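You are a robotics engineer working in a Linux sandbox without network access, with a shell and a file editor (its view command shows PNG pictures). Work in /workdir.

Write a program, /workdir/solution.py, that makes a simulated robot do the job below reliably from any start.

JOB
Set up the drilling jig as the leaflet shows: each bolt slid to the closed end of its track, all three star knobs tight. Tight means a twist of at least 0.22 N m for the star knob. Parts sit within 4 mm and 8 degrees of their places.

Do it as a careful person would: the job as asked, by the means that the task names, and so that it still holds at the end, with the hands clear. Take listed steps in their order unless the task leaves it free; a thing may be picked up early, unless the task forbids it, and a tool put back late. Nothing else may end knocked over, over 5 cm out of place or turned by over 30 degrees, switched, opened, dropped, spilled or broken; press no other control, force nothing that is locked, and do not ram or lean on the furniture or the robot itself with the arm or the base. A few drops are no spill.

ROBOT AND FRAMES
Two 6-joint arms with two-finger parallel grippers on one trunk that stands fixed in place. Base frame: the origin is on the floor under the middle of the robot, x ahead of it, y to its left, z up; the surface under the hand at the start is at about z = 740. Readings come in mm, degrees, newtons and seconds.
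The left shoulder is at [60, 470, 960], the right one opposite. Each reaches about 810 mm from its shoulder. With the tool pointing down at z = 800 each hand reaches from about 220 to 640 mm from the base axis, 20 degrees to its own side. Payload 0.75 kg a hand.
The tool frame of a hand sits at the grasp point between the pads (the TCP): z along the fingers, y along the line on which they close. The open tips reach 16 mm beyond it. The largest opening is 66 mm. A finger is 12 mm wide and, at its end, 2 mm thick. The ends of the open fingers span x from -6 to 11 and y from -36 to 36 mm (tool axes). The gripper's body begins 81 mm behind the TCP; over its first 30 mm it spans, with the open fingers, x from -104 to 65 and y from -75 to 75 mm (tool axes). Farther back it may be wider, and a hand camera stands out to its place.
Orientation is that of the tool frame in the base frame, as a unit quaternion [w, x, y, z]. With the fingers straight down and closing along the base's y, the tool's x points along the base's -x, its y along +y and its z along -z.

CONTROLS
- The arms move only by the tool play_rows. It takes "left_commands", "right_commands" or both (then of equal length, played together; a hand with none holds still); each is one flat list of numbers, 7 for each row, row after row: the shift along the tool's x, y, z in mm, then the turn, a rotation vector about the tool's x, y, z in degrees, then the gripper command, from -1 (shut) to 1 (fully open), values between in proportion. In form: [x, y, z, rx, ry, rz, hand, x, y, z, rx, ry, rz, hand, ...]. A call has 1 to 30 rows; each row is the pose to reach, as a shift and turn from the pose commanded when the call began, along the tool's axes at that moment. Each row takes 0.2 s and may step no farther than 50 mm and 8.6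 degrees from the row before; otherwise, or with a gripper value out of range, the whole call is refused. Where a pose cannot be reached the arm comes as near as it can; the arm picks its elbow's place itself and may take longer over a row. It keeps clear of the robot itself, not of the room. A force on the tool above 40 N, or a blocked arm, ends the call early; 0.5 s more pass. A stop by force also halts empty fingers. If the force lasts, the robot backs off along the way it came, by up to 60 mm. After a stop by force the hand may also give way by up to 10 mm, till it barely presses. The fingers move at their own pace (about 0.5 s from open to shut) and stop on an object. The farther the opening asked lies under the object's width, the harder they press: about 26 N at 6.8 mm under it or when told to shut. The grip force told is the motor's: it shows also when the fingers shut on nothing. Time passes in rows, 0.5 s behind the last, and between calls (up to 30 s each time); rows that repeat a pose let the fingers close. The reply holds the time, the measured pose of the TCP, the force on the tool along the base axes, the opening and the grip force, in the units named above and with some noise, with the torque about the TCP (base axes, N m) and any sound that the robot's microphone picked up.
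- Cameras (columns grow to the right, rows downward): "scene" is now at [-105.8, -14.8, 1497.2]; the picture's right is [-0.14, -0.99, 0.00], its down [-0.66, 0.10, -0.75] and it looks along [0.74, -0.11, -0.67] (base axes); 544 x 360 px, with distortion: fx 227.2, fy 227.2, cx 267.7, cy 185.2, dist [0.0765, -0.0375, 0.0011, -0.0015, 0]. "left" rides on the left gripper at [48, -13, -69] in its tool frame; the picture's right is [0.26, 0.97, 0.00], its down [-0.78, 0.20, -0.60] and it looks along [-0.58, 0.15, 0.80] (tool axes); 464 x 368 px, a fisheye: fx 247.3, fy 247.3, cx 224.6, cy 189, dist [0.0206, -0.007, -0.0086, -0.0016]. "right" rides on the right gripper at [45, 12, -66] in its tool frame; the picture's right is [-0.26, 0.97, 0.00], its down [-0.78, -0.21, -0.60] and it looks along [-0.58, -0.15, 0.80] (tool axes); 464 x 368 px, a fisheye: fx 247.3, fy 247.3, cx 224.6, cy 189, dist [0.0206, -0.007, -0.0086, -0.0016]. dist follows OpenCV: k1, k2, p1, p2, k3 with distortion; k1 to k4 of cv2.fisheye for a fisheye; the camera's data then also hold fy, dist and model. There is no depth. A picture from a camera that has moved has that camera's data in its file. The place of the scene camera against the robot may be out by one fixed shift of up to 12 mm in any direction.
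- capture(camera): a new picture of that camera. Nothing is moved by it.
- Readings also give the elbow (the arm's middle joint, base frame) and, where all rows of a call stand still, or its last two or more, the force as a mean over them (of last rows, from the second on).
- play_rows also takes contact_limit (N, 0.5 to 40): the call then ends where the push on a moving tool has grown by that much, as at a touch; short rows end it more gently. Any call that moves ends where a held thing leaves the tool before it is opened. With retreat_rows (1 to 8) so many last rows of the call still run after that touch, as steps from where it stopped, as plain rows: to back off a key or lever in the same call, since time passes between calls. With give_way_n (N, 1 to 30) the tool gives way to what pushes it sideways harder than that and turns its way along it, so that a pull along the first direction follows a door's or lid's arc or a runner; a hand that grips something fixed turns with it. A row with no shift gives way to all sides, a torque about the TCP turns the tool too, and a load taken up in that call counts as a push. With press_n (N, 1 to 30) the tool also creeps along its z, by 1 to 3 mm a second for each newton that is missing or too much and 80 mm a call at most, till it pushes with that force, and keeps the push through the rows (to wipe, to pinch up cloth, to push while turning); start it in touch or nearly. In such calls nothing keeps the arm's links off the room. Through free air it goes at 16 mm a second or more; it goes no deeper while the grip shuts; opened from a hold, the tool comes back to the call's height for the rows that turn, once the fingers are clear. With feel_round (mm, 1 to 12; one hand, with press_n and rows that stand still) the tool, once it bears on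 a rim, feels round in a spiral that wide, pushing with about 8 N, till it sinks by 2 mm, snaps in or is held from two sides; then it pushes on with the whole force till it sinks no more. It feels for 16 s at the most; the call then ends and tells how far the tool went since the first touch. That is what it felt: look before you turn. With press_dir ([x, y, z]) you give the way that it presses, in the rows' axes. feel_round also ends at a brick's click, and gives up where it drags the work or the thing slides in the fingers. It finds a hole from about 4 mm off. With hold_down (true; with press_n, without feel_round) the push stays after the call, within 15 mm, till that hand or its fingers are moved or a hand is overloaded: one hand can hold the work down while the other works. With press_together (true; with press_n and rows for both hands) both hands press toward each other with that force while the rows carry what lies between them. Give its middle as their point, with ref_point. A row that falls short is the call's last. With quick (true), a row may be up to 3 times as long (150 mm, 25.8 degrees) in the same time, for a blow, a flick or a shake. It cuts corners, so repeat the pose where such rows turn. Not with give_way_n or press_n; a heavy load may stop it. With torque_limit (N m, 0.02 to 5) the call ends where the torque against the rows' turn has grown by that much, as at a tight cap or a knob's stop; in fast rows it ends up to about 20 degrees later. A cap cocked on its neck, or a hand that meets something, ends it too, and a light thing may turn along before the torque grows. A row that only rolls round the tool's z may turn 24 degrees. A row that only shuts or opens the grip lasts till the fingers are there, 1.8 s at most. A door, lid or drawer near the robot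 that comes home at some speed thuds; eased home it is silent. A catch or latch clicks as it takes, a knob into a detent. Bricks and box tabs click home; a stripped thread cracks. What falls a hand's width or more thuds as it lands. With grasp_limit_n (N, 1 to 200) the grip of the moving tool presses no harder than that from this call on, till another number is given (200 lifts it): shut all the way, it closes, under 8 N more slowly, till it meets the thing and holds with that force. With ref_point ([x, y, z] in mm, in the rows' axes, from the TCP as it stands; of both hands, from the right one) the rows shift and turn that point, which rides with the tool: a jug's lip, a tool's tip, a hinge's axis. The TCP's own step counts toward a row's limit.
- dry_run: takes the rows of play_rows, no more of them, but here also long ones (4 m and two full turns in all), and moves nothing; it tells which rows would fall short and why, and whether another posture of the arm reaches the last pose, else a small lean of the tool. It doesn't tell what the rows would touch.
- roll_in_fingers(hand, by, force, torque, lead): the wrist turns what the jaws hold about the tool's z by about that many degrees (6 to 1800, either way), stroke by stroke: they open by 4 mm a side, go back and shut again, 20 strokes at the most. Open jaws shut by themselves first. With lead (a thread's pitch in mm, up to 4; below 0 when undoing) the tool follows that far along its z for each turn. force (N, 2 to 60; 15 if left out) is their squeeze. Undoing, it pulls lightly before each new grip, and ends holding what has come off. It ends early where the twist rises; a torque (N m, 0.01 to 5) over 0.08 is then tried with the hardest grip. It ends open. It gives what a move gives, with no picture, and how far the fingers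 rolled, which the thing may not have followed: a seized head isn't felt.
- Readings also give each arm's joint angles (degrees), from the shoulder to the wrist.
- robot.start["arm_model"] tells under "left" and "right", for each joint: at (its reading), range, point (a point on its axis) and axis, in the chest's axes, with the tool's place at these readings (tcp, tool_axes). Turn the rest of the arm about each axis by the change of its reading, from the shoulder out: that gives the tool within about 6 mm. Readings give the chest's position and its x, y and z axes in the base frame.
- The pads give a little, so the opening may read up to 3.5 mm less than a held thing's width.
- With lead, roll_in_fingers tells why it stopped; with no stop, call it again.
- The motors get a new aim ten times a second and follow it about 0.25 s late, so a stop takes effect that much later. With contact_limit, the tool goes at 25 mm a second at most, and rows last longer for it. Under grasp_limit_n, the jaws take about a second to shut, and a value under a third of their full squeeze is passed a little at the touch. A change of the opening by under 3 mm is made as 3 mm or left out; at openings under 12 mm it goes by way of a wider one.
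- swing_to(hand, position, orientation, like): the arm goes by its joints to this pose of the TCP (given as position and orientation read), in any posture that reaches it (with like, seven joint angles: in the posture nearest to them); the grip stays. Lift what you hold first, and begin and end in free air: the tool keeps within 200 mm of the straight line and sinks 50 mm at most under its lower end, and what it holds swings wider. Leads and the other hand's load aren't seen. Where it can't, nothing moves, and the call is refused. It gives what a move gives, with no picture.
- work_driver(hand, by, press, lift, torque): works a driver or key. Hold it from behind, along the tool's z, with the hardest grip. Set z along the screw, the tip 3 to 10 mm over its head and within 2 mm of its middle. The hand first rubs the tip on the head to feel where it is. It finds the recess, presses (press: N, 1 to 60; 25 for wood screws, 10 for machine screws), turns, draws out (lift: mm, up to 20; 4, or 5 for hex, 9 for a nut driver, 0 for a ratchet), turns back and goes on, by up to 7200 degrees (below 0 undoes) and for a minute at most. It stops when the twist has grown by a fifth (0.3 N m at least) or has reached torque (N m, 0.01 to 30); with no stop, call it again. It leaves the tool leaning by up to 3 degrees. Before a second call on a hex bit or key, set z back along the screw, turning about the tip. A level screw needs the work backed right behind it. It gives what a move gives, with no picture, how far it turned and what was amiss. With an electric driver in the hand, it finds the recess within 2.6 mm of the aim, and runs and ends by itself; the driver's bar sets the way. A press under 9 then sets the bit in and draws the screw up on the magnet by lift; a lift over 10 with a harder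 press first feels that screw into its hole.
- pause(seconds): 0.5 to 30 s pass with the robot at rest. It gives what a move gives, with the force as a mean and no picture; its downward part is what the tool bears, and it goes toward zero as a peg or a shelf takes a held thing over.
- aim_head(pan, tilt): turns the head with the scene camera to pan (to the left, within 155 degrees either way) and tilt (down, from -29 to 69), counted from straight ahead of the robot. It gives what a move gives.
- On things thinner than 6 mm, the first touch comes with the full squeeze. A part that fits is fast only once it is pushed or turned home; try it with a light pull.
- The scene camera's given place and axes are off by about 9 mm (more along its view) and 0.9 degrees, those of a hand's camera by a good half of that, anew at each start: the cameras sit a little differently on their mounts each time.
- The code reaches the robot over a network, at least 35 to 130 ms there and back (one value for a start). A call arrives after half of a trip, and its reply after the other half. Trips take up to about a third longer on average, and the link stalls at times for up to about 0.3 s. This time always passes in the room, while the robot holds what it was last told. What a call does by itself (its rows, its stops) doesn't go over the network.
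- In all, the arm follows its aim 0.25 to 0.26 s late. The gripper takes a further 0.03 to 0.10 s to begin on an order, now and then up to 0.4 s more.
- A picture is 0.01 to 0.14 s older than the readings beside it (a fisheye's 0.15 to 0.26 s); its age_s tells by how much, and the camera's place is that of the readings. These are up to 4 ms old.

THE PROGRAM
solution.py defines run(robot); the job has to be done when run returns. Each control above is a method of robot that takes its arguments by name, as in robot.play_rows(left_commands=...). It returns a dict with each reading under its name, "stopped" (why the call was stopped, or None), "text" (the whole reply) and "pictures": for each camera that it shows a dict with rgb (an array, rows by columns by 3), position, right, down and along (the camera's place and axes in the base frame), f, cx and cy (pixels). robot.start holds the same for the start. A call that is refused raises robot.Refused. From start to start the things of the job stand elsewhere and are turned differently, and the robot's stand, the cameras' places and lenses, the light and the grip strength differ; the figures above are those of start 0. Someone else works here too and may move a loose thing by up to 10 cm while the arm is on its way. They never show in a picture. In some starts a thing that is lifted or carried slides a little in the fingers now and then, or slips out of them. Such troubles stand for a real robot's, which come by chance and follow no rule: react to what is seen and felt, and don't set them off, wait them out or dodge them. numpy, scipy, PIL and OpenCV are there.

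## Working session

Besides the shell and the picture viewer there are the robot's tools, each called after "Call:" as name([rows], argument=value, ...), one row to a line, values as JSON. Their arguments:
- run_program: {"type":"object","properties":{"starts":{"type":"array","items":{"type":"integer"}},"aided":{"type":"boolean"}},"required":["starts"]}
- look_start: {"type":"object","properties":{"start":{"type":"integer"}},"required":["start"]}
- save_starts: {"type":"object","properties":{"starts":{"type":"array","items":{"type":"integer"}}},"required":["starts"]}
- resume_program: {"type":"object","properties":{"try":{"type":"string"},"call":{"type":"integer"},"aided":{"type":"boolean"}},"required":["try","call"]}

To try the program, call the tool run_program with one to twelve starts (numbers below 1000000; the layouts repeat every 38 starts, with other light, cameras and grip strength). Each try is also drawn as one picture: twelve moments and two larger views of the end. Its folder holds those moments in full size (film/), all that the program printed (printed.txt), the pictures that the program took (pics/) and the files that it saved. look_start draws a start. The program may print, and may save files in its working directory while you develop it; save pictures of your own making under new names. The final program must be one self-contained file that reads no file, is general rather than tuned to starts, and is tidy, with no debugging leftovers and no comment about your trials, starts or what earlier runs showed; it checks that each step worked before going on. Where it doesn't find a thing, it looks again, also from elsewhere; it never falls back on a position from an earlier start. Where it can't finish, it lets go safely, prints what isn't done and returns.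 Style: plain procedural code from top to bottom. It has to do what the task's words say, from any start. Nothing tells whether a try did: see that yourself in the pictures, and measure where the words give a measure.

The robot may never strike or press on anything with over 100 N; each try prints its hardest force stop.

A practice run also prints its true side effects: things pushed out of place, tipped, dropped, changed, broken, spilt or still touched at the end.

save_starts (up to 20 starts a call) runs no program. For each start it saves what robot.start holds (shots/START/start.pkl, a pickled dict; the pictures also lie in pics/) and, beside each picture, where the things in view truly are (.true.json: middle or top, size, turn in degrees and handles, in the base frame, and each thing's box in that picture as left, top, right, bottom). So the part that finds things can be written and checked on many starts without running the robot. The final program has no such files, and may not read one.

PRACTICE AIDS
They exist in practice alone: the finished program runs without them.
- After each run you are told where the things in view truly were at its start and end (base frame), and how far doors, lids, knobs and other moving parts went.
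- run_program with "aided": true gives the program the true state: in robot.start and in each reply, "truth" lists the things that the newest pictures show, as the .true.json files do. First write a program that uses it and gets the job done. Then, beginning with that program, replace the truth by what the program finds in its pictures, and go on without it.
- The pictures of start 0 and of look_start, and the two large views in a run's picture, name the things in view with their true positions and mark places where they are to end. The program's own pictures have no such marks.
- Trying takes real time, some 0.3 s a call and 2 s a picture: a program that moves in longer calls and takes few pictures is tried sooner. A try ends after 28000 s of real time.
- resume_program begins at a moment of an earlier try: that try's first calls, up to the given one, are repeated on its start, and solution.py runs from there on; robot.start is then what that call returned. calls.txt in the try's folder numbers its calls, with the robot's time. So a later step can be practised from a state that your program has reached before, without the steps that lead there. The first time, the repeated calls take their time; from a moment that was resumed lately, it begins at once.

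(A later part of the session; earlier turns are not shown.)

```bash
cd /workdir; sed -n 2060,2470p solution.py
```

```text
                break
            jog(arm, gate, [0, -np.clip(6 + aim - depth, 0, 6), 0], -0.7 * side, 0, -yaw)
        gate = see_mouth(cell, arm, step)
        if nose_at(gate, tool(arm), arm)[1] < -1:
            set_fingers(arm, 0)
            return holding(arm)
    return False


def enter_track(cell, arm, step):
    """Slip a bolt's head into the open end of its track."""
    twin = inv(step['way'][0]) @ best_way(cell, arm, step)[0]
    arm.update(grip=twin @ arm['grip'], hold=twin @ arm['hold'])
    for level in (0.3, -0.3, 0.8, 0, -0.6, 0.5):
        stand_up(cell, arm, step)
        gate, carry = cell['base'] @ step['way'][-1] @ NOSE, turn('x', -1.5) @ inv(NOSE) @ arm['grip']
        point = spot(inv(carry))
        go(cell, arm, gate @ shift(0, -4, 19) @ carry)
        poise(arm, gate @ shift(0, -4, 8) @ carry, point)
        gate = see_mouth(cell, arm, step)
        for back in (2.5, 6):
            trim(arm, gate @ shift(y=-back) @ carry, point)
            lower(arm, gate @ carry, point, level + 3)
            if nose_at(gate, tool(arm), arm)[2] < level + 4.5:
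                break
            ease(arm, pressing(arm, point) * UP)
        trim(arm, gate @ shift(y=0.5) @ carry, point, 1)
        try:
            inside = work_in(cell, arm, step, gate, level)
        except Trouble:
            inside = False
        if inside or not back_out(cell, arm, step):
            step['part'] = arm['load']
            let_go(arm, 24, 'fitted')
            return
    raise Trouble(f"{step['name']} does not enter its track")


def find_in_track(cell, arm, step):
    """See how far a bolt in its track is from the closed end, looking from elsewhere too if it does not show at once."""
    seat, bolt, view = step['seat'], step['part'], snap(arm)
    guess, track = spot(inv(cell['base'] @ seat) @ bolt['pose'])[1], np.arange(2, 8 - step['length'], -3)
    for next_look, least in ((guess, 0.22), (track[-1], 0.28), (track.mean(), 0.28), (None, 0.25)):
        jig = see_jig(cell, view)[step['on']]
        screens = screens_of(cell, bolt) + [planes @ inv(cell['base']) for planes in BASE['solids']]
        for places, needed in ((track[np.abs(track - guess) < 10], least), (track, 0.38)):
            fit = max((refine([view], KINDS['bolt'], jig @ seat @ shift(y=y), [0.7, 2, 0.7, 2.5, 1, 1], (5, 3, 2, 2), screens=screens)
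                       for y in places), key=lambda fit: fit['across'][1])
            if fit['across'][1] > needed:
                y = spot(inv(jig @ seat) @ fit['pose'])[1]
                bolt['pose'] = cell['base'] @ seat @ shift(y=y)
                return -y
        if next_look is not None:
            view = look_at(cell, spot(cell['base'] @ seat, 0, next_look, 20), 170, arm, spot(view['eye']))[1]
    give_up_on(cell, step, {'match': 0}, 'is not in its track')


def push_home(cell, step):
    """Push a bolt along its track, low on its shank and with the inside of one finger, so that it cannot bind."""
    seat, bolt = step['seat'], step['part']
    left = norm(spot(bolt['pose']) - spot(cell['base'] @ seat))
    land = terrain(height_map(cell, others(cell, bolt)))
    costs = np.array([pushing_costs(cell[side], step, cell['base'], left + 8, land) for side in SIDES])
    costs += [[0.5 * (norm(spot(tool(cell[side])) - spot(bolt['pose'])) > 150)] for side in SIDES]
    a, k = np.unravel_index(costs.argmin(), costs.shape)
    if not np.isfinite(costs[a, k]):
        raise Trouble(f"{step['name']} cannot be reached")
    arm = cell[list(SIDES)[a]]

    def at(to_go, height=0):
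        return jig @ seat @ shift(0, -to_go, height) @ PUSHES[k]

    for attempt in range(5):
        jig, arm['opening'] = cell['base'], PUSH_OPENING
        go(cell, arm, at(left + 10, 38), rest=2)
        left = find_in_track(cell, arm, step)
        if left < 1.2 + 0.35 * attempt:
            return
        jig, arm['opening'] = cell['base'], PUSH_OPENING
        if norm(spot(tool(arm)) - spot(at(left + 10, 38))) > 15:
            go(cell, arm, at(left + 10, 38), rest=2)
            jig = see_jig(cell, snap(arm))[step['on']]
        poise(arm, at(left + 9, 0.5), (0, 0, 16))
        for to_go in np.linspace(left, 4, 2 + int(left / 45)):
            glide(arm, at(to_go), step=7, rest=1)
        jig = see_jig(cell, snap(arm))[step['on']]
        for to_go in (0, -2, -3):
            trim(arm, at(to_go), (0, 0, 16), 1)
        glide(arm, at(8, 2), step=8)
        bolt['pose'], left = cell['base'] @ seat, 0
    raise Trouble(f"{step['name']} does not reach the end of its track")


# ---------------------------------------------------------------- the knobs

ROLL_LIMIT, TWIST, KNOB_OPENING = 166.0, 0.33, 56.0
KNOB_HOLD = shift(z=KNOB_HEIGHT + 1) @ DOWN


def start_knob(cell, arm, step):
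    """Set a knob on its bolt and, pressing lightly, turn it as far as the wrist goes, so that the thread takes."""
    goal, point = thread_on(cell, arm, step)
    ease(arm, -np.clip(offset(aimed(arm), goal, point)[2] - 4.5, 0, 4) * UP)
    roll(arm, ROLL_LIMIT)
    step['part'] = arm['load']
    step['part'].update(pose=tool(arm) @ inv(arm['grip']), state='fitted')
    arm['load'] = None
    set_fingers(arm, KNOB_OPENING)
    face_jig(cell, arm)
    fit, _, height = see_knob(cell, snap(arm), step, 10)
    if fit['on bolt'] and height < 2:
        give_up_on(cell, step, fit, 'has missed its bolt')


def see_knob(cell, view, step, reach):
    """Look for a knob on its bolt, within some reach of the track's end; return the fit, the seat and the height over it."""
    jig = see_jig(cell, view)
    seat = jig[step['on']] @ step['seat']
    guesses = [seat @ shift(z=z) @ turn('z', yaw) for z in (0, 3.5, 7) for yaw in range(0, 60, 6)]
    shifts = np.outer(np.arange(0, -reach, -2), seat[:3, :3] @ step['toward'])
    fit = see_fitted(cell, view, step['part'], guesses, shifts, belief(seat, (0, 0, 30), [2, 2, 3, 1.5, 1.5, 8]))
    off = gap(seat, fit['pose'])
    fit['on bolt'] = fit['match'] > 0.3 and abs(np.cross(off[:3], step['toward'])[2]) < 6 and off[2] < 11
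    if fit['on bolt']:
        step['part']['pose'] = fit['pose']
    return fit, jig[step['track']] @ step['seat'], off[2]


def face_jig(cell, arm):
    """Turn the hand so that its camera looks toward the middle of the jig."""
    turns = np.arange(-ROLL_LIMIT, ROLL_LIMIT, 10)
    tools = inv(cell['base']) @ tool(arm) @ np.array([turn('z', angle - arm['q'][5]) for angle in turns])
    roll(arm, turns[(turns / 1000 - tools[:, :2, 0] @ unit(tools[0, :2, 3])).argmin()])


def return_to_knob(cell, step):
    """See whether a knob sits on its bolt, and bring an open hand over it."""
    eye = None
    for second_look in (False, True):
        view = look_at(cell, spot(cell['base'] @ step['seat'], z=25), 170, None, eye)[1]
        fit, eye = see_knob(cell, view, step, 40)[0], spot(view['eye'])
        if fit['on bolt']:
            break
        if second_look:
            give_up_on(cell, step, fit, 'is not on its bolt')
    holds = flat(*spot(fit['pose'])[:2], 0, spot(step['seat'])[2] + TABLE) @ KINDS['knob']['twins'] @ KNOB_HOLD
    arm = min((cell[side] for side in SIDES), key=lambda arm: strain(arm, holds).min())
    if not np.isfinite(strain(arm, holds).min()):
        raise Trouble(f"{step['name']} cannot be reached")
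    arm['opening'] = KNOB_OPENING
    go(cell, arm, shift(z=25) @ holds[strain(arm, holds).argmin()], rest=2)
    return arm


def grip_knob(cell, arm, step, seat, pull, way):
    """Wind the wrist back against a way of turning and grip the knob; return the twist that the free wrist shows.

    The closing jaws draw the knob some way toward the closed end; for a long pull they have to close along the track.
    """
    pose = step['part']['pose']
    holds = flat(*spot(pose, z=30)[:2], heading(pose), seat[2, 3] + 1) @ KINDS['knob']['twins'] @ KNOB_HOLD
    angles, along = joints_for(arm, holds)[:, 5], holds[:, :3, 1] @ cell['base'][:3, :3] @ step['toward']
    first = np.where(np.abs(angles) < ROLL_LIMIT, 150 * (pull > 2) * (np.abs(along) > 0.8) - way * angles, -999).argmax()
    hold, idle = holds[first] @ shift(y=pull * along[first]), abs(roll(arm, angles[first]))
    for limit in (4, 7, 8):
        if norm(offset(tool(arm), hold, (0, 0, 8)) * [1, 1, 1, 2, 2, 0]) > limit:
            glide(arm, hold, step=6, rest=1)
    trim(arm, hold, (0, 0, 8), 2)
    set_fingers(arm, 0)
    if arm['width'] < 30:
        raise Trouble(f"{step['name']} is not between the fingers")
    return idle


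def hand_over_knob(cell, step):
    """The open hand that stands over a knob; one is brought there if need be."""
    hold = spot(step['part']['pose'] @ KNOB_HOLD)
    near = [cell[side] for side in SIDES if norm(spot(tool(cell[side])) - hold) < 15]
    return near[0] if near else return_to_knob(cell, step)


def watch_knob(cell, arm, step):
    """Look at the knob under the hand; return its seat, its height over that, and its distance from the closed end."""
    knob = step['part']
    face_jig(cell, arm)
    fit, seat, height = see_knob(cell, snap(arm), step, 7 + norm((spot(knob['pose']) - spot(cell['base'] @ step['seat']))[:2]))
    if not fit['on bolt']:
        raise Trouble(f"{step['name']} is not seen under the hand")
    return seat, height, (spot(seat) - spot(knob['pose'])) @ cell['base'][:3, :3] @ step['toward']


def undo(cell, step, strokes, angle):
    """Turn a knob back by some strokes."""
    arm = hand_over_knob(cell, step)
    for _ in range(strokes):
        grip_knob(cell, arm, step, watch_knob(cell, arm, step)[0], 0, -1)
        roll(arm, max(arm['q'][5] - angle, -ROLL_LIMIT))
        set_fingers(arm, KNOB_OPENING)
    return arm


def screw_down(cell, step):
    """Turn a knob stroke by stroke until it is tight, drawing its bolt toward the closed end all the while.

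    Return the hand, and how far the knob is from that end.
    """
    arm, tight, idle = hand_over_knob(cell, step), False, []
    for _ in range(14):
        seat, height, to_go = watch_knob(cell, arm, step)
        if tight and height < 3:
            return arm, to_go
        if cell['base'][0, 3] < cell['edge'] + 45:
            raise Trouble('the base has come too near the edge')
        idle.append(grip_knob(cell, arm, step, seat, np.clip(to_go + 0.7, 0.7, 3.5 if step['on'] == 'stop' else 1.5), 1))
        twist = roll(arm, ROLL_LIMIT - 25, 21 if height > 2 else 13, torque_limit=0.18) - np.median(idle)
        for k in range(9 * bool(arm['reply']['stopped'])):
            twist = roll(arm, min(arm['aim'][5] + 4, ROLL_LIMIT + 4), rest=2) - np.median(idle)
            if twist > TWIST + 0.05 or (k > 2 and twist < 0.1):
                break
        tight = twist > TWIST
        set_fingers(arm, KNOB_OPENING)
    raise Trouble(f"{step['name']} does not get tight")


def tighten(cell, step):
    """Get a knob tight. Where it has clamped its part short of the closed end, undo it and put that right."""
    for attempt in range(4):
        arm, to_go = screw_down(cell, step)
        if step['on'] == 'stop' and to_go > 2.2 + 0.8 * attempt:
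            undo(cell, step, 1, 150)
            continue
        let_go(arm, KNOB_OPENING)
        if step['on'] == 'stop' or step['clamps'] is None or inspect(cell, step['clamps']) < 2.4 + 0.6 * attempt:
            return
        let_go(undo(cell, step, 4, 270), KNOB_OPENING)
        check_seat(cell, step['clamps'])
    raise Trouble(f"{step['name']} does not hold at the closed end")


# ---------------------------------------------------------------- the leaflet's steps

def new_step(name, kind, on, routines, seat, way, toward, camera, **more):
    """A step has a name, a kind of part, what bears that part, a routine that places it and one that finishes and checks it.

    In the base's frame it has the part's seat, the poses through which the hand takes the part, the direction
    toward the closed end of the track concerned, and the side of the hand from which its camera sees the jig best.
    """
    return dict(more, name=name, kind=kind, on=on, place=routines[0], finish=routines[1], seat=seat, way=np.array(way),
                toward=np.r_[toward, 0.0], camera=np.array(camera), part=None, done=False)


def laying_step(kind, on, seat, toward, camera, rim, leads, lean, play, spread):
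    """The part meets a rim or the bolts' tips with its leading points, at some height over its seat.

    It is let down with a lean to one side, can then slide by some play, and lies true within some spread.
    """
    return new_step('the ' + kind, kind, on, (lay_in, check_seat), seat, [shift(z=rim + 15) @ seat, seat], toward, camera,
                    rim=rim, leads=leads, lean=np.r_[lean, 0.0], play=play, spread=spread)


def bolt_step(name, on, seat, length, stand, camera):
    way = [flat(*stand, heading(seat), BASE_TOP), seat @ shift(y=-length - 10), seat @ shift(y=-length)]
    return new_step(name, 'bolt', on, (enter_track, push_home), seat, way, seat[:2, 1], camera, length=length)


def knob_step(name, on, track, seat, toward, clamps):
    """The knob stands on one thing, its bolt is in the track of another, and it may be the first to clamp a laid part."""
    return new_step(name, 'knob', on, (start_knob, tighten), seat, [shift(z=29) @ seat, seat], toward, (0.6 * np.sign(seat[0, 3]), 0),
                    rim=14, leads=np.zeros((1, 3)), lean=np.r_[toward, 0.0], track=track, clamps=clamps)


def steps_of_leaflet():
    """The steps in their order. The first knob is the one whose twist swings the fence against the other track's end."""
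    insert = laying_step('insert', 'base', shift(*POCKET, BASE_TOP - POCKET_DEPTH), (0, 0), (0, -0.3),
                         10, box(-25, 25, -25, 25, 0, 0), (0, 0), 1, [3] * 6)
    fence = laying_step('fence', 'base', SEATS['fence'], (0, 1), (0, 0),
                        32, lattice([-TRACK_X, TRACK_X], [FENCE_HOLE], [0]), (0, 1), 30, [0.8, 4, 0.4, 0.2, 0.2, 2])
    stop = laying_step('stop', 'fence', SEATS['stop'], (-1, 0), (-0.4, 0),
                       32, np.zeros((1, 3)), (-1, -1), 80, [4, 1.5, 1.5, 1.5, 1.5, 4])
    return [insert,
            bolt_step('the first bolt', 'base', shift(-TRACK_X, BOLT_Y, BASE_TOP - TRACK_DEPTH), BOLT_Y + 111, (-128, -72), (-1, 0)),
            bolt_step('the second bolt', 'base', shift(TRACK_X, BOLT_Y, BASE_TOP - TRACK_DEPTH), BOLT_Y + 111, (128, -72), (1, 0)),
            fence,
            knob_step('the first knob', 'fence', 'base', shift(TRACK_X, BOLT_Y, BASE_TOP + FLANGE_TOP), (0, 1), fence),
            knob_step('the second knob', 'fence', 'base', shift(-TRACK_X, BOLT_Y, BASE_TOP + FLANGE_TOP), (0, 1), None),
            bolt_step('the third bolt', 'fence', SEATS['stop'] @ shift(z=-TRACK_DEPTH) @ turn('z', 90), 161 - THIRD_BOLT_X,
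                      (129, -35), (0, 1)),
            stop,
            knob_step('the third knob', 'stop', 'fence', SEATS['stop'] @ shift(z=STOP_PLATE), (-1, 0), stop)]


# ---------------------------------------------------------------- the job

def get_bearings(cell):
    """Learn how the cameras and arms are off, and where the large things lie."""
    for side in SIDES:
        park(cell[side])
        set_fingers(cell[side], FULL_WIDTH)
        for _ in range(4):
            if find_mount(cell[side]):
                break
            roll(cell[side], cell[side]['q'][5] + 30)
        cell[side]['errors'] = np.zeros(9)
    cell['robot'].aim_head(pan=(0, 7, -7)[cell['jolts'] % 3], tilt=52)
    before = first_sight(cell)
    cell.update({'base': before, 'rough base': np.r_[before[:2, 3], heading(before)], 'sightings': [], 'pocket seen': np.zeros(2)})
    for side in SIDES:
        calibrate(cell, cell[side], 4)
        park(cell[side])
    after = in_scene(look_over(cell), BASE, spot(before), heading(before) + span(6, 3))['pose']
    if norm(gap(before, after)[[0, 1, 5]]) > 8:
        raise Trouble('the base has been moved')
    cell['base'] = cell['base'] @ turn('z', 180 * cell['pocket seen'].argmax())
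    cell['scene error'] += spot(cell['base']) - spot(after)
    find_large_things(cell, look_over(cell))


def free_hands(cell):
    """Put back what a hand still holds, and draw the hands up."""
    for arm in (cell[side] for side in SIDES):
        if arm['load'] and not holding(arm):
            arm['load']['pose'] = tool(arm) @ inv(arm['grip'])
            lose(cell, arm['load'])
            arm['load'] = None
        if arm['load']:
            set_down(cell, arm, safe_place(cell, arm))
        elif tool(arm)[2, 3] < TABLE + 130:
            let_go(arm, min(arm['width'] + 12, FULL_WIDTH))


def regain_bearings(cell):
    """Find the base again after a trouble."""
    try:
        see_jig(cell, look_at(cell, spot(cell['base'], z=BASE_TOP), 230)[1])
    except Trouble:
        make_room(cell, None)
        move_base(cell, in_scene(look_over(cell), BASE, spot(cell['base']), heading(cell['base']) + span(60, 6))['pose'])
        see_jig(cell, look_at(cell, spot(cell['base'], z=BASE_TOP), 200)[1])


def do_step(cell, step):
    for part in others(cell):
        if step['part'] is None and step['kind'] == part['kind'] == 'bolt' and tilt(part['pose']) < 15:
            x, y, z = spot(inv(cell['base'] @ step['seat']), *centre(part))
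            if abs(x) < 4 and -step['length'] < y < 5 and 12 < z < 26:
                step['part'], part['state'] = part, 'fitted'
    if step['part'] is None:
        if step.get('clamps'):
            check_seat(cell, step['clamps'])
        step['place'](cell, fetch(cell, step), step)
    step['finish'](cell, step)
    step.update(done=True, jolts=cell['jolts'])


def check_bolts(cell, steps):
    """Check the latest bolts once more if a jolt may have shifted them, unless something lies over them."""
    if any(missing(cell, kind) for kind in ('fence', 'stop')):
        return
    covers = widen(height_map(cell, [part for part in others(cell) if part['state'] == 'loose'], False), 8)
    for step in steps[::-1]:
        if step['kind'] != 'bolt' or height_at(covers, centre(step['part'])) > centre(step['part'])[2]:
            break
        if step['jolts'] < cell['jolts']:
            step['done'] = False
            do_step(cell, step)


def work(cell, steps):
    """Do the steps that remain, beginning with a look at how things stand."""
    if 'edge' in cell:
        free_hands(cell)
        regain_bearings(cell)
    else:
        get_bearings(cell)
    take_stock(cell)
    for k, step in enumerate(steps):
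        if not step['done']:
            arrange_base(cell, steps[k:])
            if step['kind'] in ('fence', 'stop') and step['part'] is None:
                check_bolts(cell, steps[:k])
            do_step(cell, step)


def run(robot):
    cell = {'robot': robot, 'parts': [], 'fixtures': {}, 'last seen': [], 'false leads': [],
            'vain searches': 0, 'vain drags': 0, 'jolts': 0}
    cell.update({side: new_arm(robot, side) for side in SIDES})
    steps, setbacks = steps_of_leaflet(), (Trouble, robot.Refused, ValueError)
    for _ in range(20):
        try:
            work(cell, steps)
            break
        except setbacks as trouble:
            print('Trouble:', trouble)
            cell['jolts'] += 1
    for _ in range(3):
        try:
            free_hands(cell)
            make_room(cell, None)
            break
        except setbacks as trouble:
            print('Trouble:', trouble)
    undone = [step['name'] for step in steps if not step['done']]
    print('Not done: ' + ', '.join(undone) if undone else 'The jig is set up.')
```

```bash
cd /workdir; ls runs/049_start3022/pics | grep png | tr '\n' ' ' | cut -c1-3500; echo; cat pv.py; awk '{print $2, $4}' runs/049_start3022/calls.txt | awk '$2=="capture"{printf "%d:%s ", NR, $1}' | cut -c1-3500
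```

```text
000_left.png 000_right.png 000_scene.png 002_left.png 005_right.png 007_scene.png 010_left.png 013_left.png 017_left.png 020_left.png 025_right.png 028_right.png 032_right.png 035_right.png 038_scene.png 039_scene.png 041_left.png 044_left.png 046_left.png 049_left.png 051_left.png 054_left.png 058_right.png 061_right.png 063_right.png 065_right.png 068_right.png 070_right.png 073_right.png 077_left.png 079_left.png 083_right.png 085_right.png 087_right.png 091_left.png 1005_left.png 1014_left.png 1024_left.png 105_left.png 108_left.png 110_left.png 112_left.png 114_left.png 117_left.png 119_left.png 123_right.png 131_right.png 134_right.png 138_left.png 142_right.png 144_right.png 146_right.png 148_right.png 151_right.png 158_right.png 167_left.png 176_left.png 180_left.png 188_left.png 194_left.png 196_left.png 204_left.png 212_left.png 217_left.png 224_left.png 236_left.png 242_left.png 246_left.png 256_left.png 262_left.png 264_left.png 277_left.png 280_left.png 289_left.png 296_left.png 299_left.png 308_left.png 324_left.png 331_left.png 335_left.png 344_left.png 351_left.png 353_left.png 367_left.png 369_scene.png 371_left.png 374_right.png 388_right.png 392_left.png 395_left.png 399_right.png 410_right.png 414_right.png 432_right.png 451_right.png 457_right.png 465_right.png 485_left.png 487_left.png 489_left.png 496_left.png 500_left.png 512_left.png 518_left.png 520_left.png 529_left.png 537_left.png 546_left.png 555_left.png 564_left.png 574_left.png 582_left.png 591_left.png 594_left.png 598_right.png 611_right.png 614_left.png 622_left.png 628_left.png 636_left.png 642_left.png 649_left.png 653_left.png 665_left.png 670_left.png 672_left.png 680_left.png 688_left.png 697_left.png 705_left.png 713_left.png 722_left.png 736_left.png 740_left.png 746_left.png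 754_left.png 759_left.png 764_left.png 779_left.png 785_left.png 789_left.png 798_left.png 804_left.png 807_right.png 815_right.png 822_left.png 829_left.png 834_left.png 851_left.png 872_left.png 885_left.png 900_left.png 902_left.png 905_left.png 912_left.png 918_left.png 926_left.png 931_left.png 939_left.png 944_left.png 956_left.png 961_left.png 963_left.png 971_left.png 979_left.png 988_left.png 997_left.png 

# pv.py run first last [step cols scale] : the program's own pictures
import sys,glob,cv2,numpy as np,os
run=sys.argv[1]; files=sorted(glob.glob(f'runs/{run}/pics/*.png'))
if ',' in sys.argv[2]:
    ns=[int(x) for x in sys.argv[2].split(',') if x]; rest=sys.argv[3:]
    files=[f for f in files if int(os.path.basename(f).split('_')[0]) in ns]
else:
    a,b,step=map(int,sys.argv[2:5]); rest=sys.argv[5:]
    files=[f for f in files if a<=int(os.path.basename(f).split('_')[0])<=b][::step]
cols=int(rest[0]) if rest else 4; sc=float(rest[1]) if len(rest)>1 else .7
ims=[]
for f in files:
    im=cv2.imread(f)
    if 'scene' not in f: im=im[::-1,::-1]
    im=cv2.resize(im,(int(464*sc),int(368*sc)),interpolation=cv2.INTER_AREA).copy(); cv2.putText(im,os.path.basename(f)[:-4],(2,12),0,.45,(0,255,0)); ims.append(im)
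while len(ims)%cols: ims.append(ims[0]*0)
cv2.imwrite('tmp/a.png',np.vstack([np.hstack(ims[k:k+cols]) for k in range(0,len(ims),cols)]))
print(len(files))
2:2.3 4:7.6 6:9.6 8:15.0 10:20.6 13:29.6 15:34.2 18:45.0 20:50.1 23:58.5 25:64.1 27:69.7 28:70.0 30:74.7 32:77.4 34:80.4 36:83.2 38:85.8 40:88.4 43:104.5 45:107.5 47:110.3 49:112.9 51:115.5 53:118.1 55:129.0 58:138.3 60:140.9 63:149.9 65:152.5 67:155.2 70:172.5 82:196.3 84:199.3 86:202.1 88:204.9 90:207.8 92:210.6 94:213.5 97:224.7 105:235.6 107:240.7 111:249.1 114:255.4 116:257.8 118:260.4 120:262.8 122:272.6 129:285.0 136:306.2 144:323.2 148:327.1 156:333.4 161:343.1 163:349.4 170:359.9 178:366.7 183:371.5 189:378.1 201:391.6 206:398.6 210:404.1 219:417.8 225:423.9 227:430.6 239:450.0 242:460.6 250:476.5 257:482.8 260:485.2 268:493.2 284:513.4 290:521.9 294:527.8 303:541.4 309:547.5 311:554.1 324:580.5 326:585.7 328:590.7 331:602.0 344:622.5 348:638.6 351:646.5 354:656.6 365:673.8 369:677.6 386:696.4 405:716.8 411:722.6 418:728.0 437:762.9 439:768.0 441:773.5 448:784.2 452:788.1 464:798.0 469:803.5 471:805.0 480:821.9 488:834.5 496:848.9 505:864.0 514:879.8 523:896.8 531:914.0 540:928.0 543:933.9 546:946.0 559:967.4 562:977.8 570:990.1 575:1002.0 583:1015.6 589:1029.4 596:1043.5 600:1047.7 611:1056.7 616:1065.9 618:1067.5 626:1082.4 634:1095.4 642:1110.7 650:1128.3 658:1146.3 667:1165.6 680:1184.0 684:1194.3 690:1205.2 698:1212.3 703:1217.4 708:1223.5 722:1242.0 728:1250.6 732:1256.5 741:1270.8 747:1277.1 750:1286.2 757:1304.6 764:1325.0 771:1336.0 776:1340.8 793:1360.0 813:1381.5 826:1394.1 841:1410.8 843:1413.4 846:1424.6 853:1436.0 858:1447.2 866:1459.7 871:1471.2 879:1484.5 884:1489.1 896:1498.9 901:1507.8 903:1509.3 910:1523.4 918:1538.5 927:1552.8 936:1571.5 944:1588.9 952:1606.8 962:1623.5 
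```

```bash
cd /workdir; python pv.py 049_start3022 344,351,353,367,369,371,374,388,392,395,399,410,414,432,485,487,489,496,594,598,611,614,804,807 6 0.5
```

```text
24
```

View /workdir/tmp/a.png

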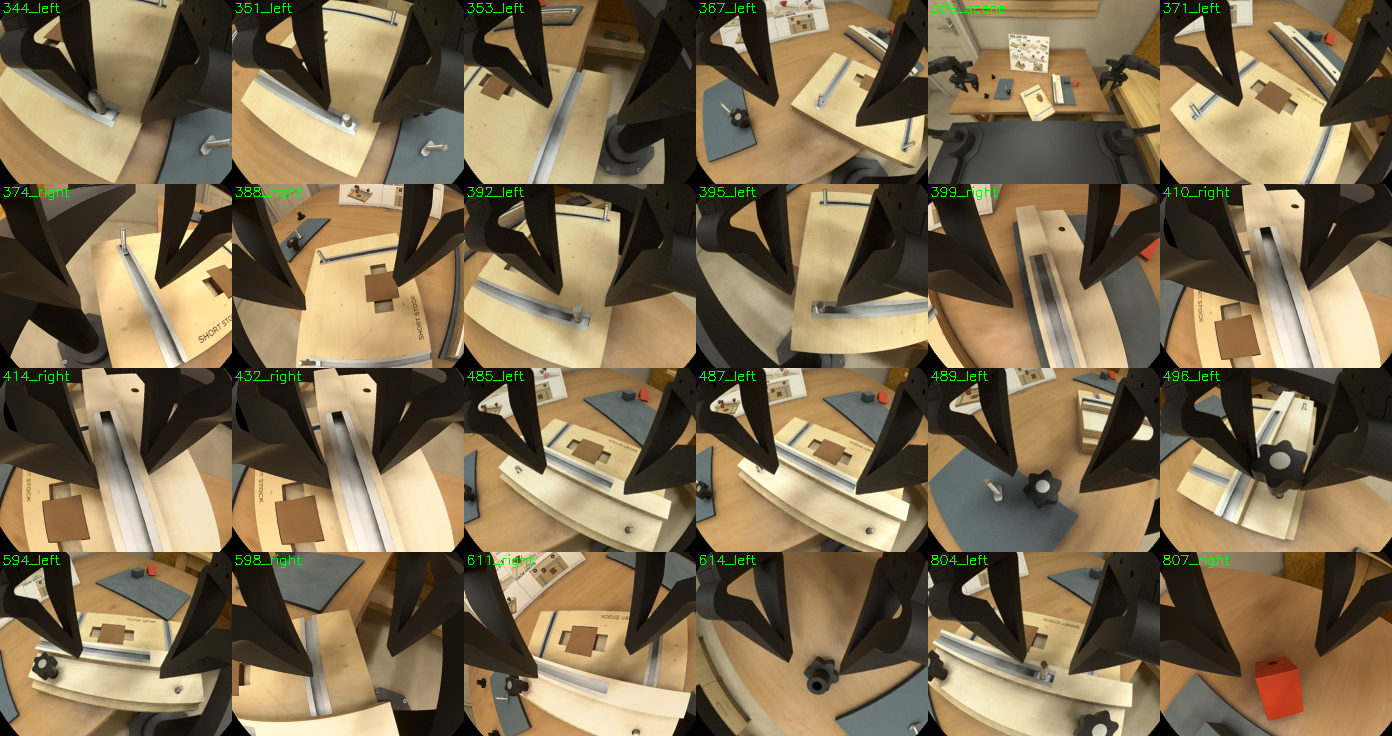

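```bash
cd /workdir; sed -n 309,332p runs/049_start3022/calls.txt; sed -n 712,812p solution.py
```

```text
309 547.5 s capture
310 554.0 s play_rows
311 554.1 s capture
312 556.0 s play_rows
313 557.4 s play_rows
314 558.2 s play_rows
315 559.0 s play_rows
316 560.9 s play_rows
317 562.4 s play_rows
318 569.0 s play_rows
319 572.1 s play_rows
320 573.6 s play_rows
321 574.4 s play_rows
322 576.5 s play_rows
323 580.3 s play_rows
324 580.5 s capture
325 585.6 s play_rows
326 585.7 s capture
327 590.5 s play_rows
328 590.7 s capture
329 597.1 s play_rows
330 601.9 s play_rows
331 602.0 s capture
332 603.9 s play_rows
            resume(arm)
            if 'torque_limit' in options and 'torque' in reply['stopped']:
                return
            raise Trouble(f"the {side} arm was stopped ({reply['stopped']})")
        if 'out of reach' in reply['text']:
            short = gap(aimed(arm), tool(arm))
            resume(arm)
            if norm(short / [15, 15, 15, 8, 8, 25]) > 1:
                raise Trouble(f'the {side} arm fell short')
            return
    if free:
        if arm['adrift']:
            arm['command'] = arm['command'] @ turn('z', arm['q'][5] - arm['aim'][5])
            arm.update(aim=np.r_[arm['aim'][:5], arm['q'][5]], adrift=False)
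        if norm(gap(aimed(arm), tool(arm)) / [40, 40, 40, 9, 9, 9]) > 1:
            resume(arm)
            raise Trouble(f'the {side} arm did not get where it was sent')
        late = np.clip(arm['aim'] - arm['q'], -2, 2)
        turned_back = (arm['way'] * old_way < 0) & (norm((arm['q'] - before)[:3]) < 4)
        share = 0.35 * turned_back * np.clip(late, -0.5, 0.5)
        arm['friction'] = np.clip(arm['friction'] + share * arm['way'], 0.5 * FRICTION, 1.7 * FRICTION)
        arm['sag'] = np.clip(arm['sag'] + late - share, -MOST_SAG, MOST_SAG)
        arm['aim'] = arm['q']


def glide(arm, goal, step=15.0, **options):
    """Move the tool along a straight line."""
    start = aimed(arm)
    way = gap(start, goal)
    path = between(start, goal, 1 + int(max(norm(way[:3]) / step, norm(way[3:]) / 6)))
    drive(arm, joints_for(arm, np.array(path)), **options)


def settle(arm, goal, point=(0, 0, 0), within=(2.0, 4.0)):
    """Bring a point that rides with the tool near to where the goal pose has it, sideways and in height."""
    for _ in range(4):
        now = tool(arm)
        miss, askew = spot(goal, *point) - spot(now, *point), norm(gap(now, goal)[3:])
        if norm(miss[:2]) < within[0] and abs(miss[2]) < within[1] and askew < 1.2:
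            break
        q = joints_for(arm, goal)
        drive(arm, [np.where(np.abs(q - arm['q']) > [0.08, 0.15, 0.2, 0.25, 0.25, 0.25], q, arm['q'])])


def offset(pose, goal, point):
    """How far a point that rides with a pose is from where the goal has it, and the turn, along the room's axes."""
    return np.r_[spot(pose, *point) - spot(goal, *point), goal[:3, :3] @ gap(goal, pose)[3:]]


def ease(arm, way, step=3.0, free=False, **options):
    """Shift the tool's aim by a short way along the room's axes."""
    glide(arm, shift(*way) @ aimed(arm), step, free=free, **options)


def wrist_turns(arm, point, moves):
    """The turns of the joints that shift a point of the tool by x and y and turn it about the upright, with the wrist alone."""
    now = tool(arm)
    rates = [offset(true_pose(arm['side'], arm['errors'], arm['q'] + step), now, point)[[0, 1, 5]] for step in np.eye(6)[3:]]
    return np.array(moves) @ inv(rates) @ np.eye(6)[3:]


def swivel(arm, point, moves):
    """Make small moves with the wrist, which does not stick."""
    drive(arm, arm['aim'] + wrist_turns(arm, point, moves), free=False)


def slack(arm):
    """Where the tool would be if nothing held its wrist back."""
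    return true_pose(arm['side'], arm['errors'], np.r_[arm['q'][:3], arm['aim'][3:]])


def feed(arm, point, way, moves, **options):
    """Shift the tool's aim by a short way while the wrist makes small moves."""
    path = joints_for(arm, np.array(between(aimed(arm), shift(*way) @ aimed(arm), len(moves))))
    drive(arm, path + wrist_turns(arm, point, moves), free=False, **options)


def trim(arm, goal, point, tries=3):
    """Line a point of the tool up with a pose, at whatever height it is."""
    for _ in range(tries):
        off = offset(tool(arm), goal, point)
        if norm(off[:2]) < 0.4 and abs(off[5]) < 0.3:
            break
        swivel(arm, point, [-off[[0, 1, 5]]])


def poise(arm, goal, point):
    """Come straight down on a pose, so that the joints are set for going on downward."""
    if joints_for(arm, goal)[2] < JOINT_LOW[2] - 8:
        raise Trouble(f"the work is too far for the {arm['side']} arm")
    glide(arm, shift(z=10) @ goal, step=8, rest=1)
    settle(arm, shift(z=10) @ goal, point)
    ease(arm, -offset(tool(arm), goal, point)[2] * UP, free=True)
    trim(arm, goal, point, 1)
    if norm(offset(tool(arm), goal, point)[:3]) > 18:
        raise Trouble(f"the {arm['side']} hand is held back")


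def pressing(arm, point):
    """How far under a point of the tool its aim lies; each millimetre makes about two newtons."""
    return offset(tool(arm), aimed(arm), point)[2]
```

```bash
cd /workdir; python - <<'E'
import cv2,numpy as np
a=cv2.imread('runs/049_start3022/pics/369_scene.png'); b=cv2.imread('runs/049_start3022/pics/367_left.png')[::-1,::-1]; c=cv2.imread('runs/049_start3022/pics/353_left.png')[::-1,::-1]
a=cv2.resize(a[120:280,170:380],(483,368),interpolation=cv2.INTER_CUBIC)
cv2.imwrite('tmp/a.png',np.hstack([c,b,a]))
E
cat runs/049_start3022/pics/353_left.json | head -c 600; echo; cat runs/049_start3022/pics/367_left.json | head -c 600
```

```text
{"position": [264.3, 213.0, 886.4], "right": [0.9973, 0.0695, 0.0233], "down": [0.0446, -0.827, 0.5605], "along": [0.0582, -0.558, -0.8278], "f": 247.3, "cx": 224.6, "cy": 189.0, "fy": 247.3, "dist": [0.0206, -0.007, -0.0086, -0.0016], "model": "fisheye", "age_s": 0.17}
{"position": [316.5, 218.4, 976.1], "right": [0.5631, 0.8258, 0.0309], "down": [0.6627, -0.4736, 0.5801], "along": [0.4937, -0.3062, -0.8139], "f": 247.3, "cx": 224.6, "cy": 189.0, "fy": 247.3, "dist": [0.0206, -0.007, -0.0086, -0.0016], "model": "fisheye", "age_s": 0.185}
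```

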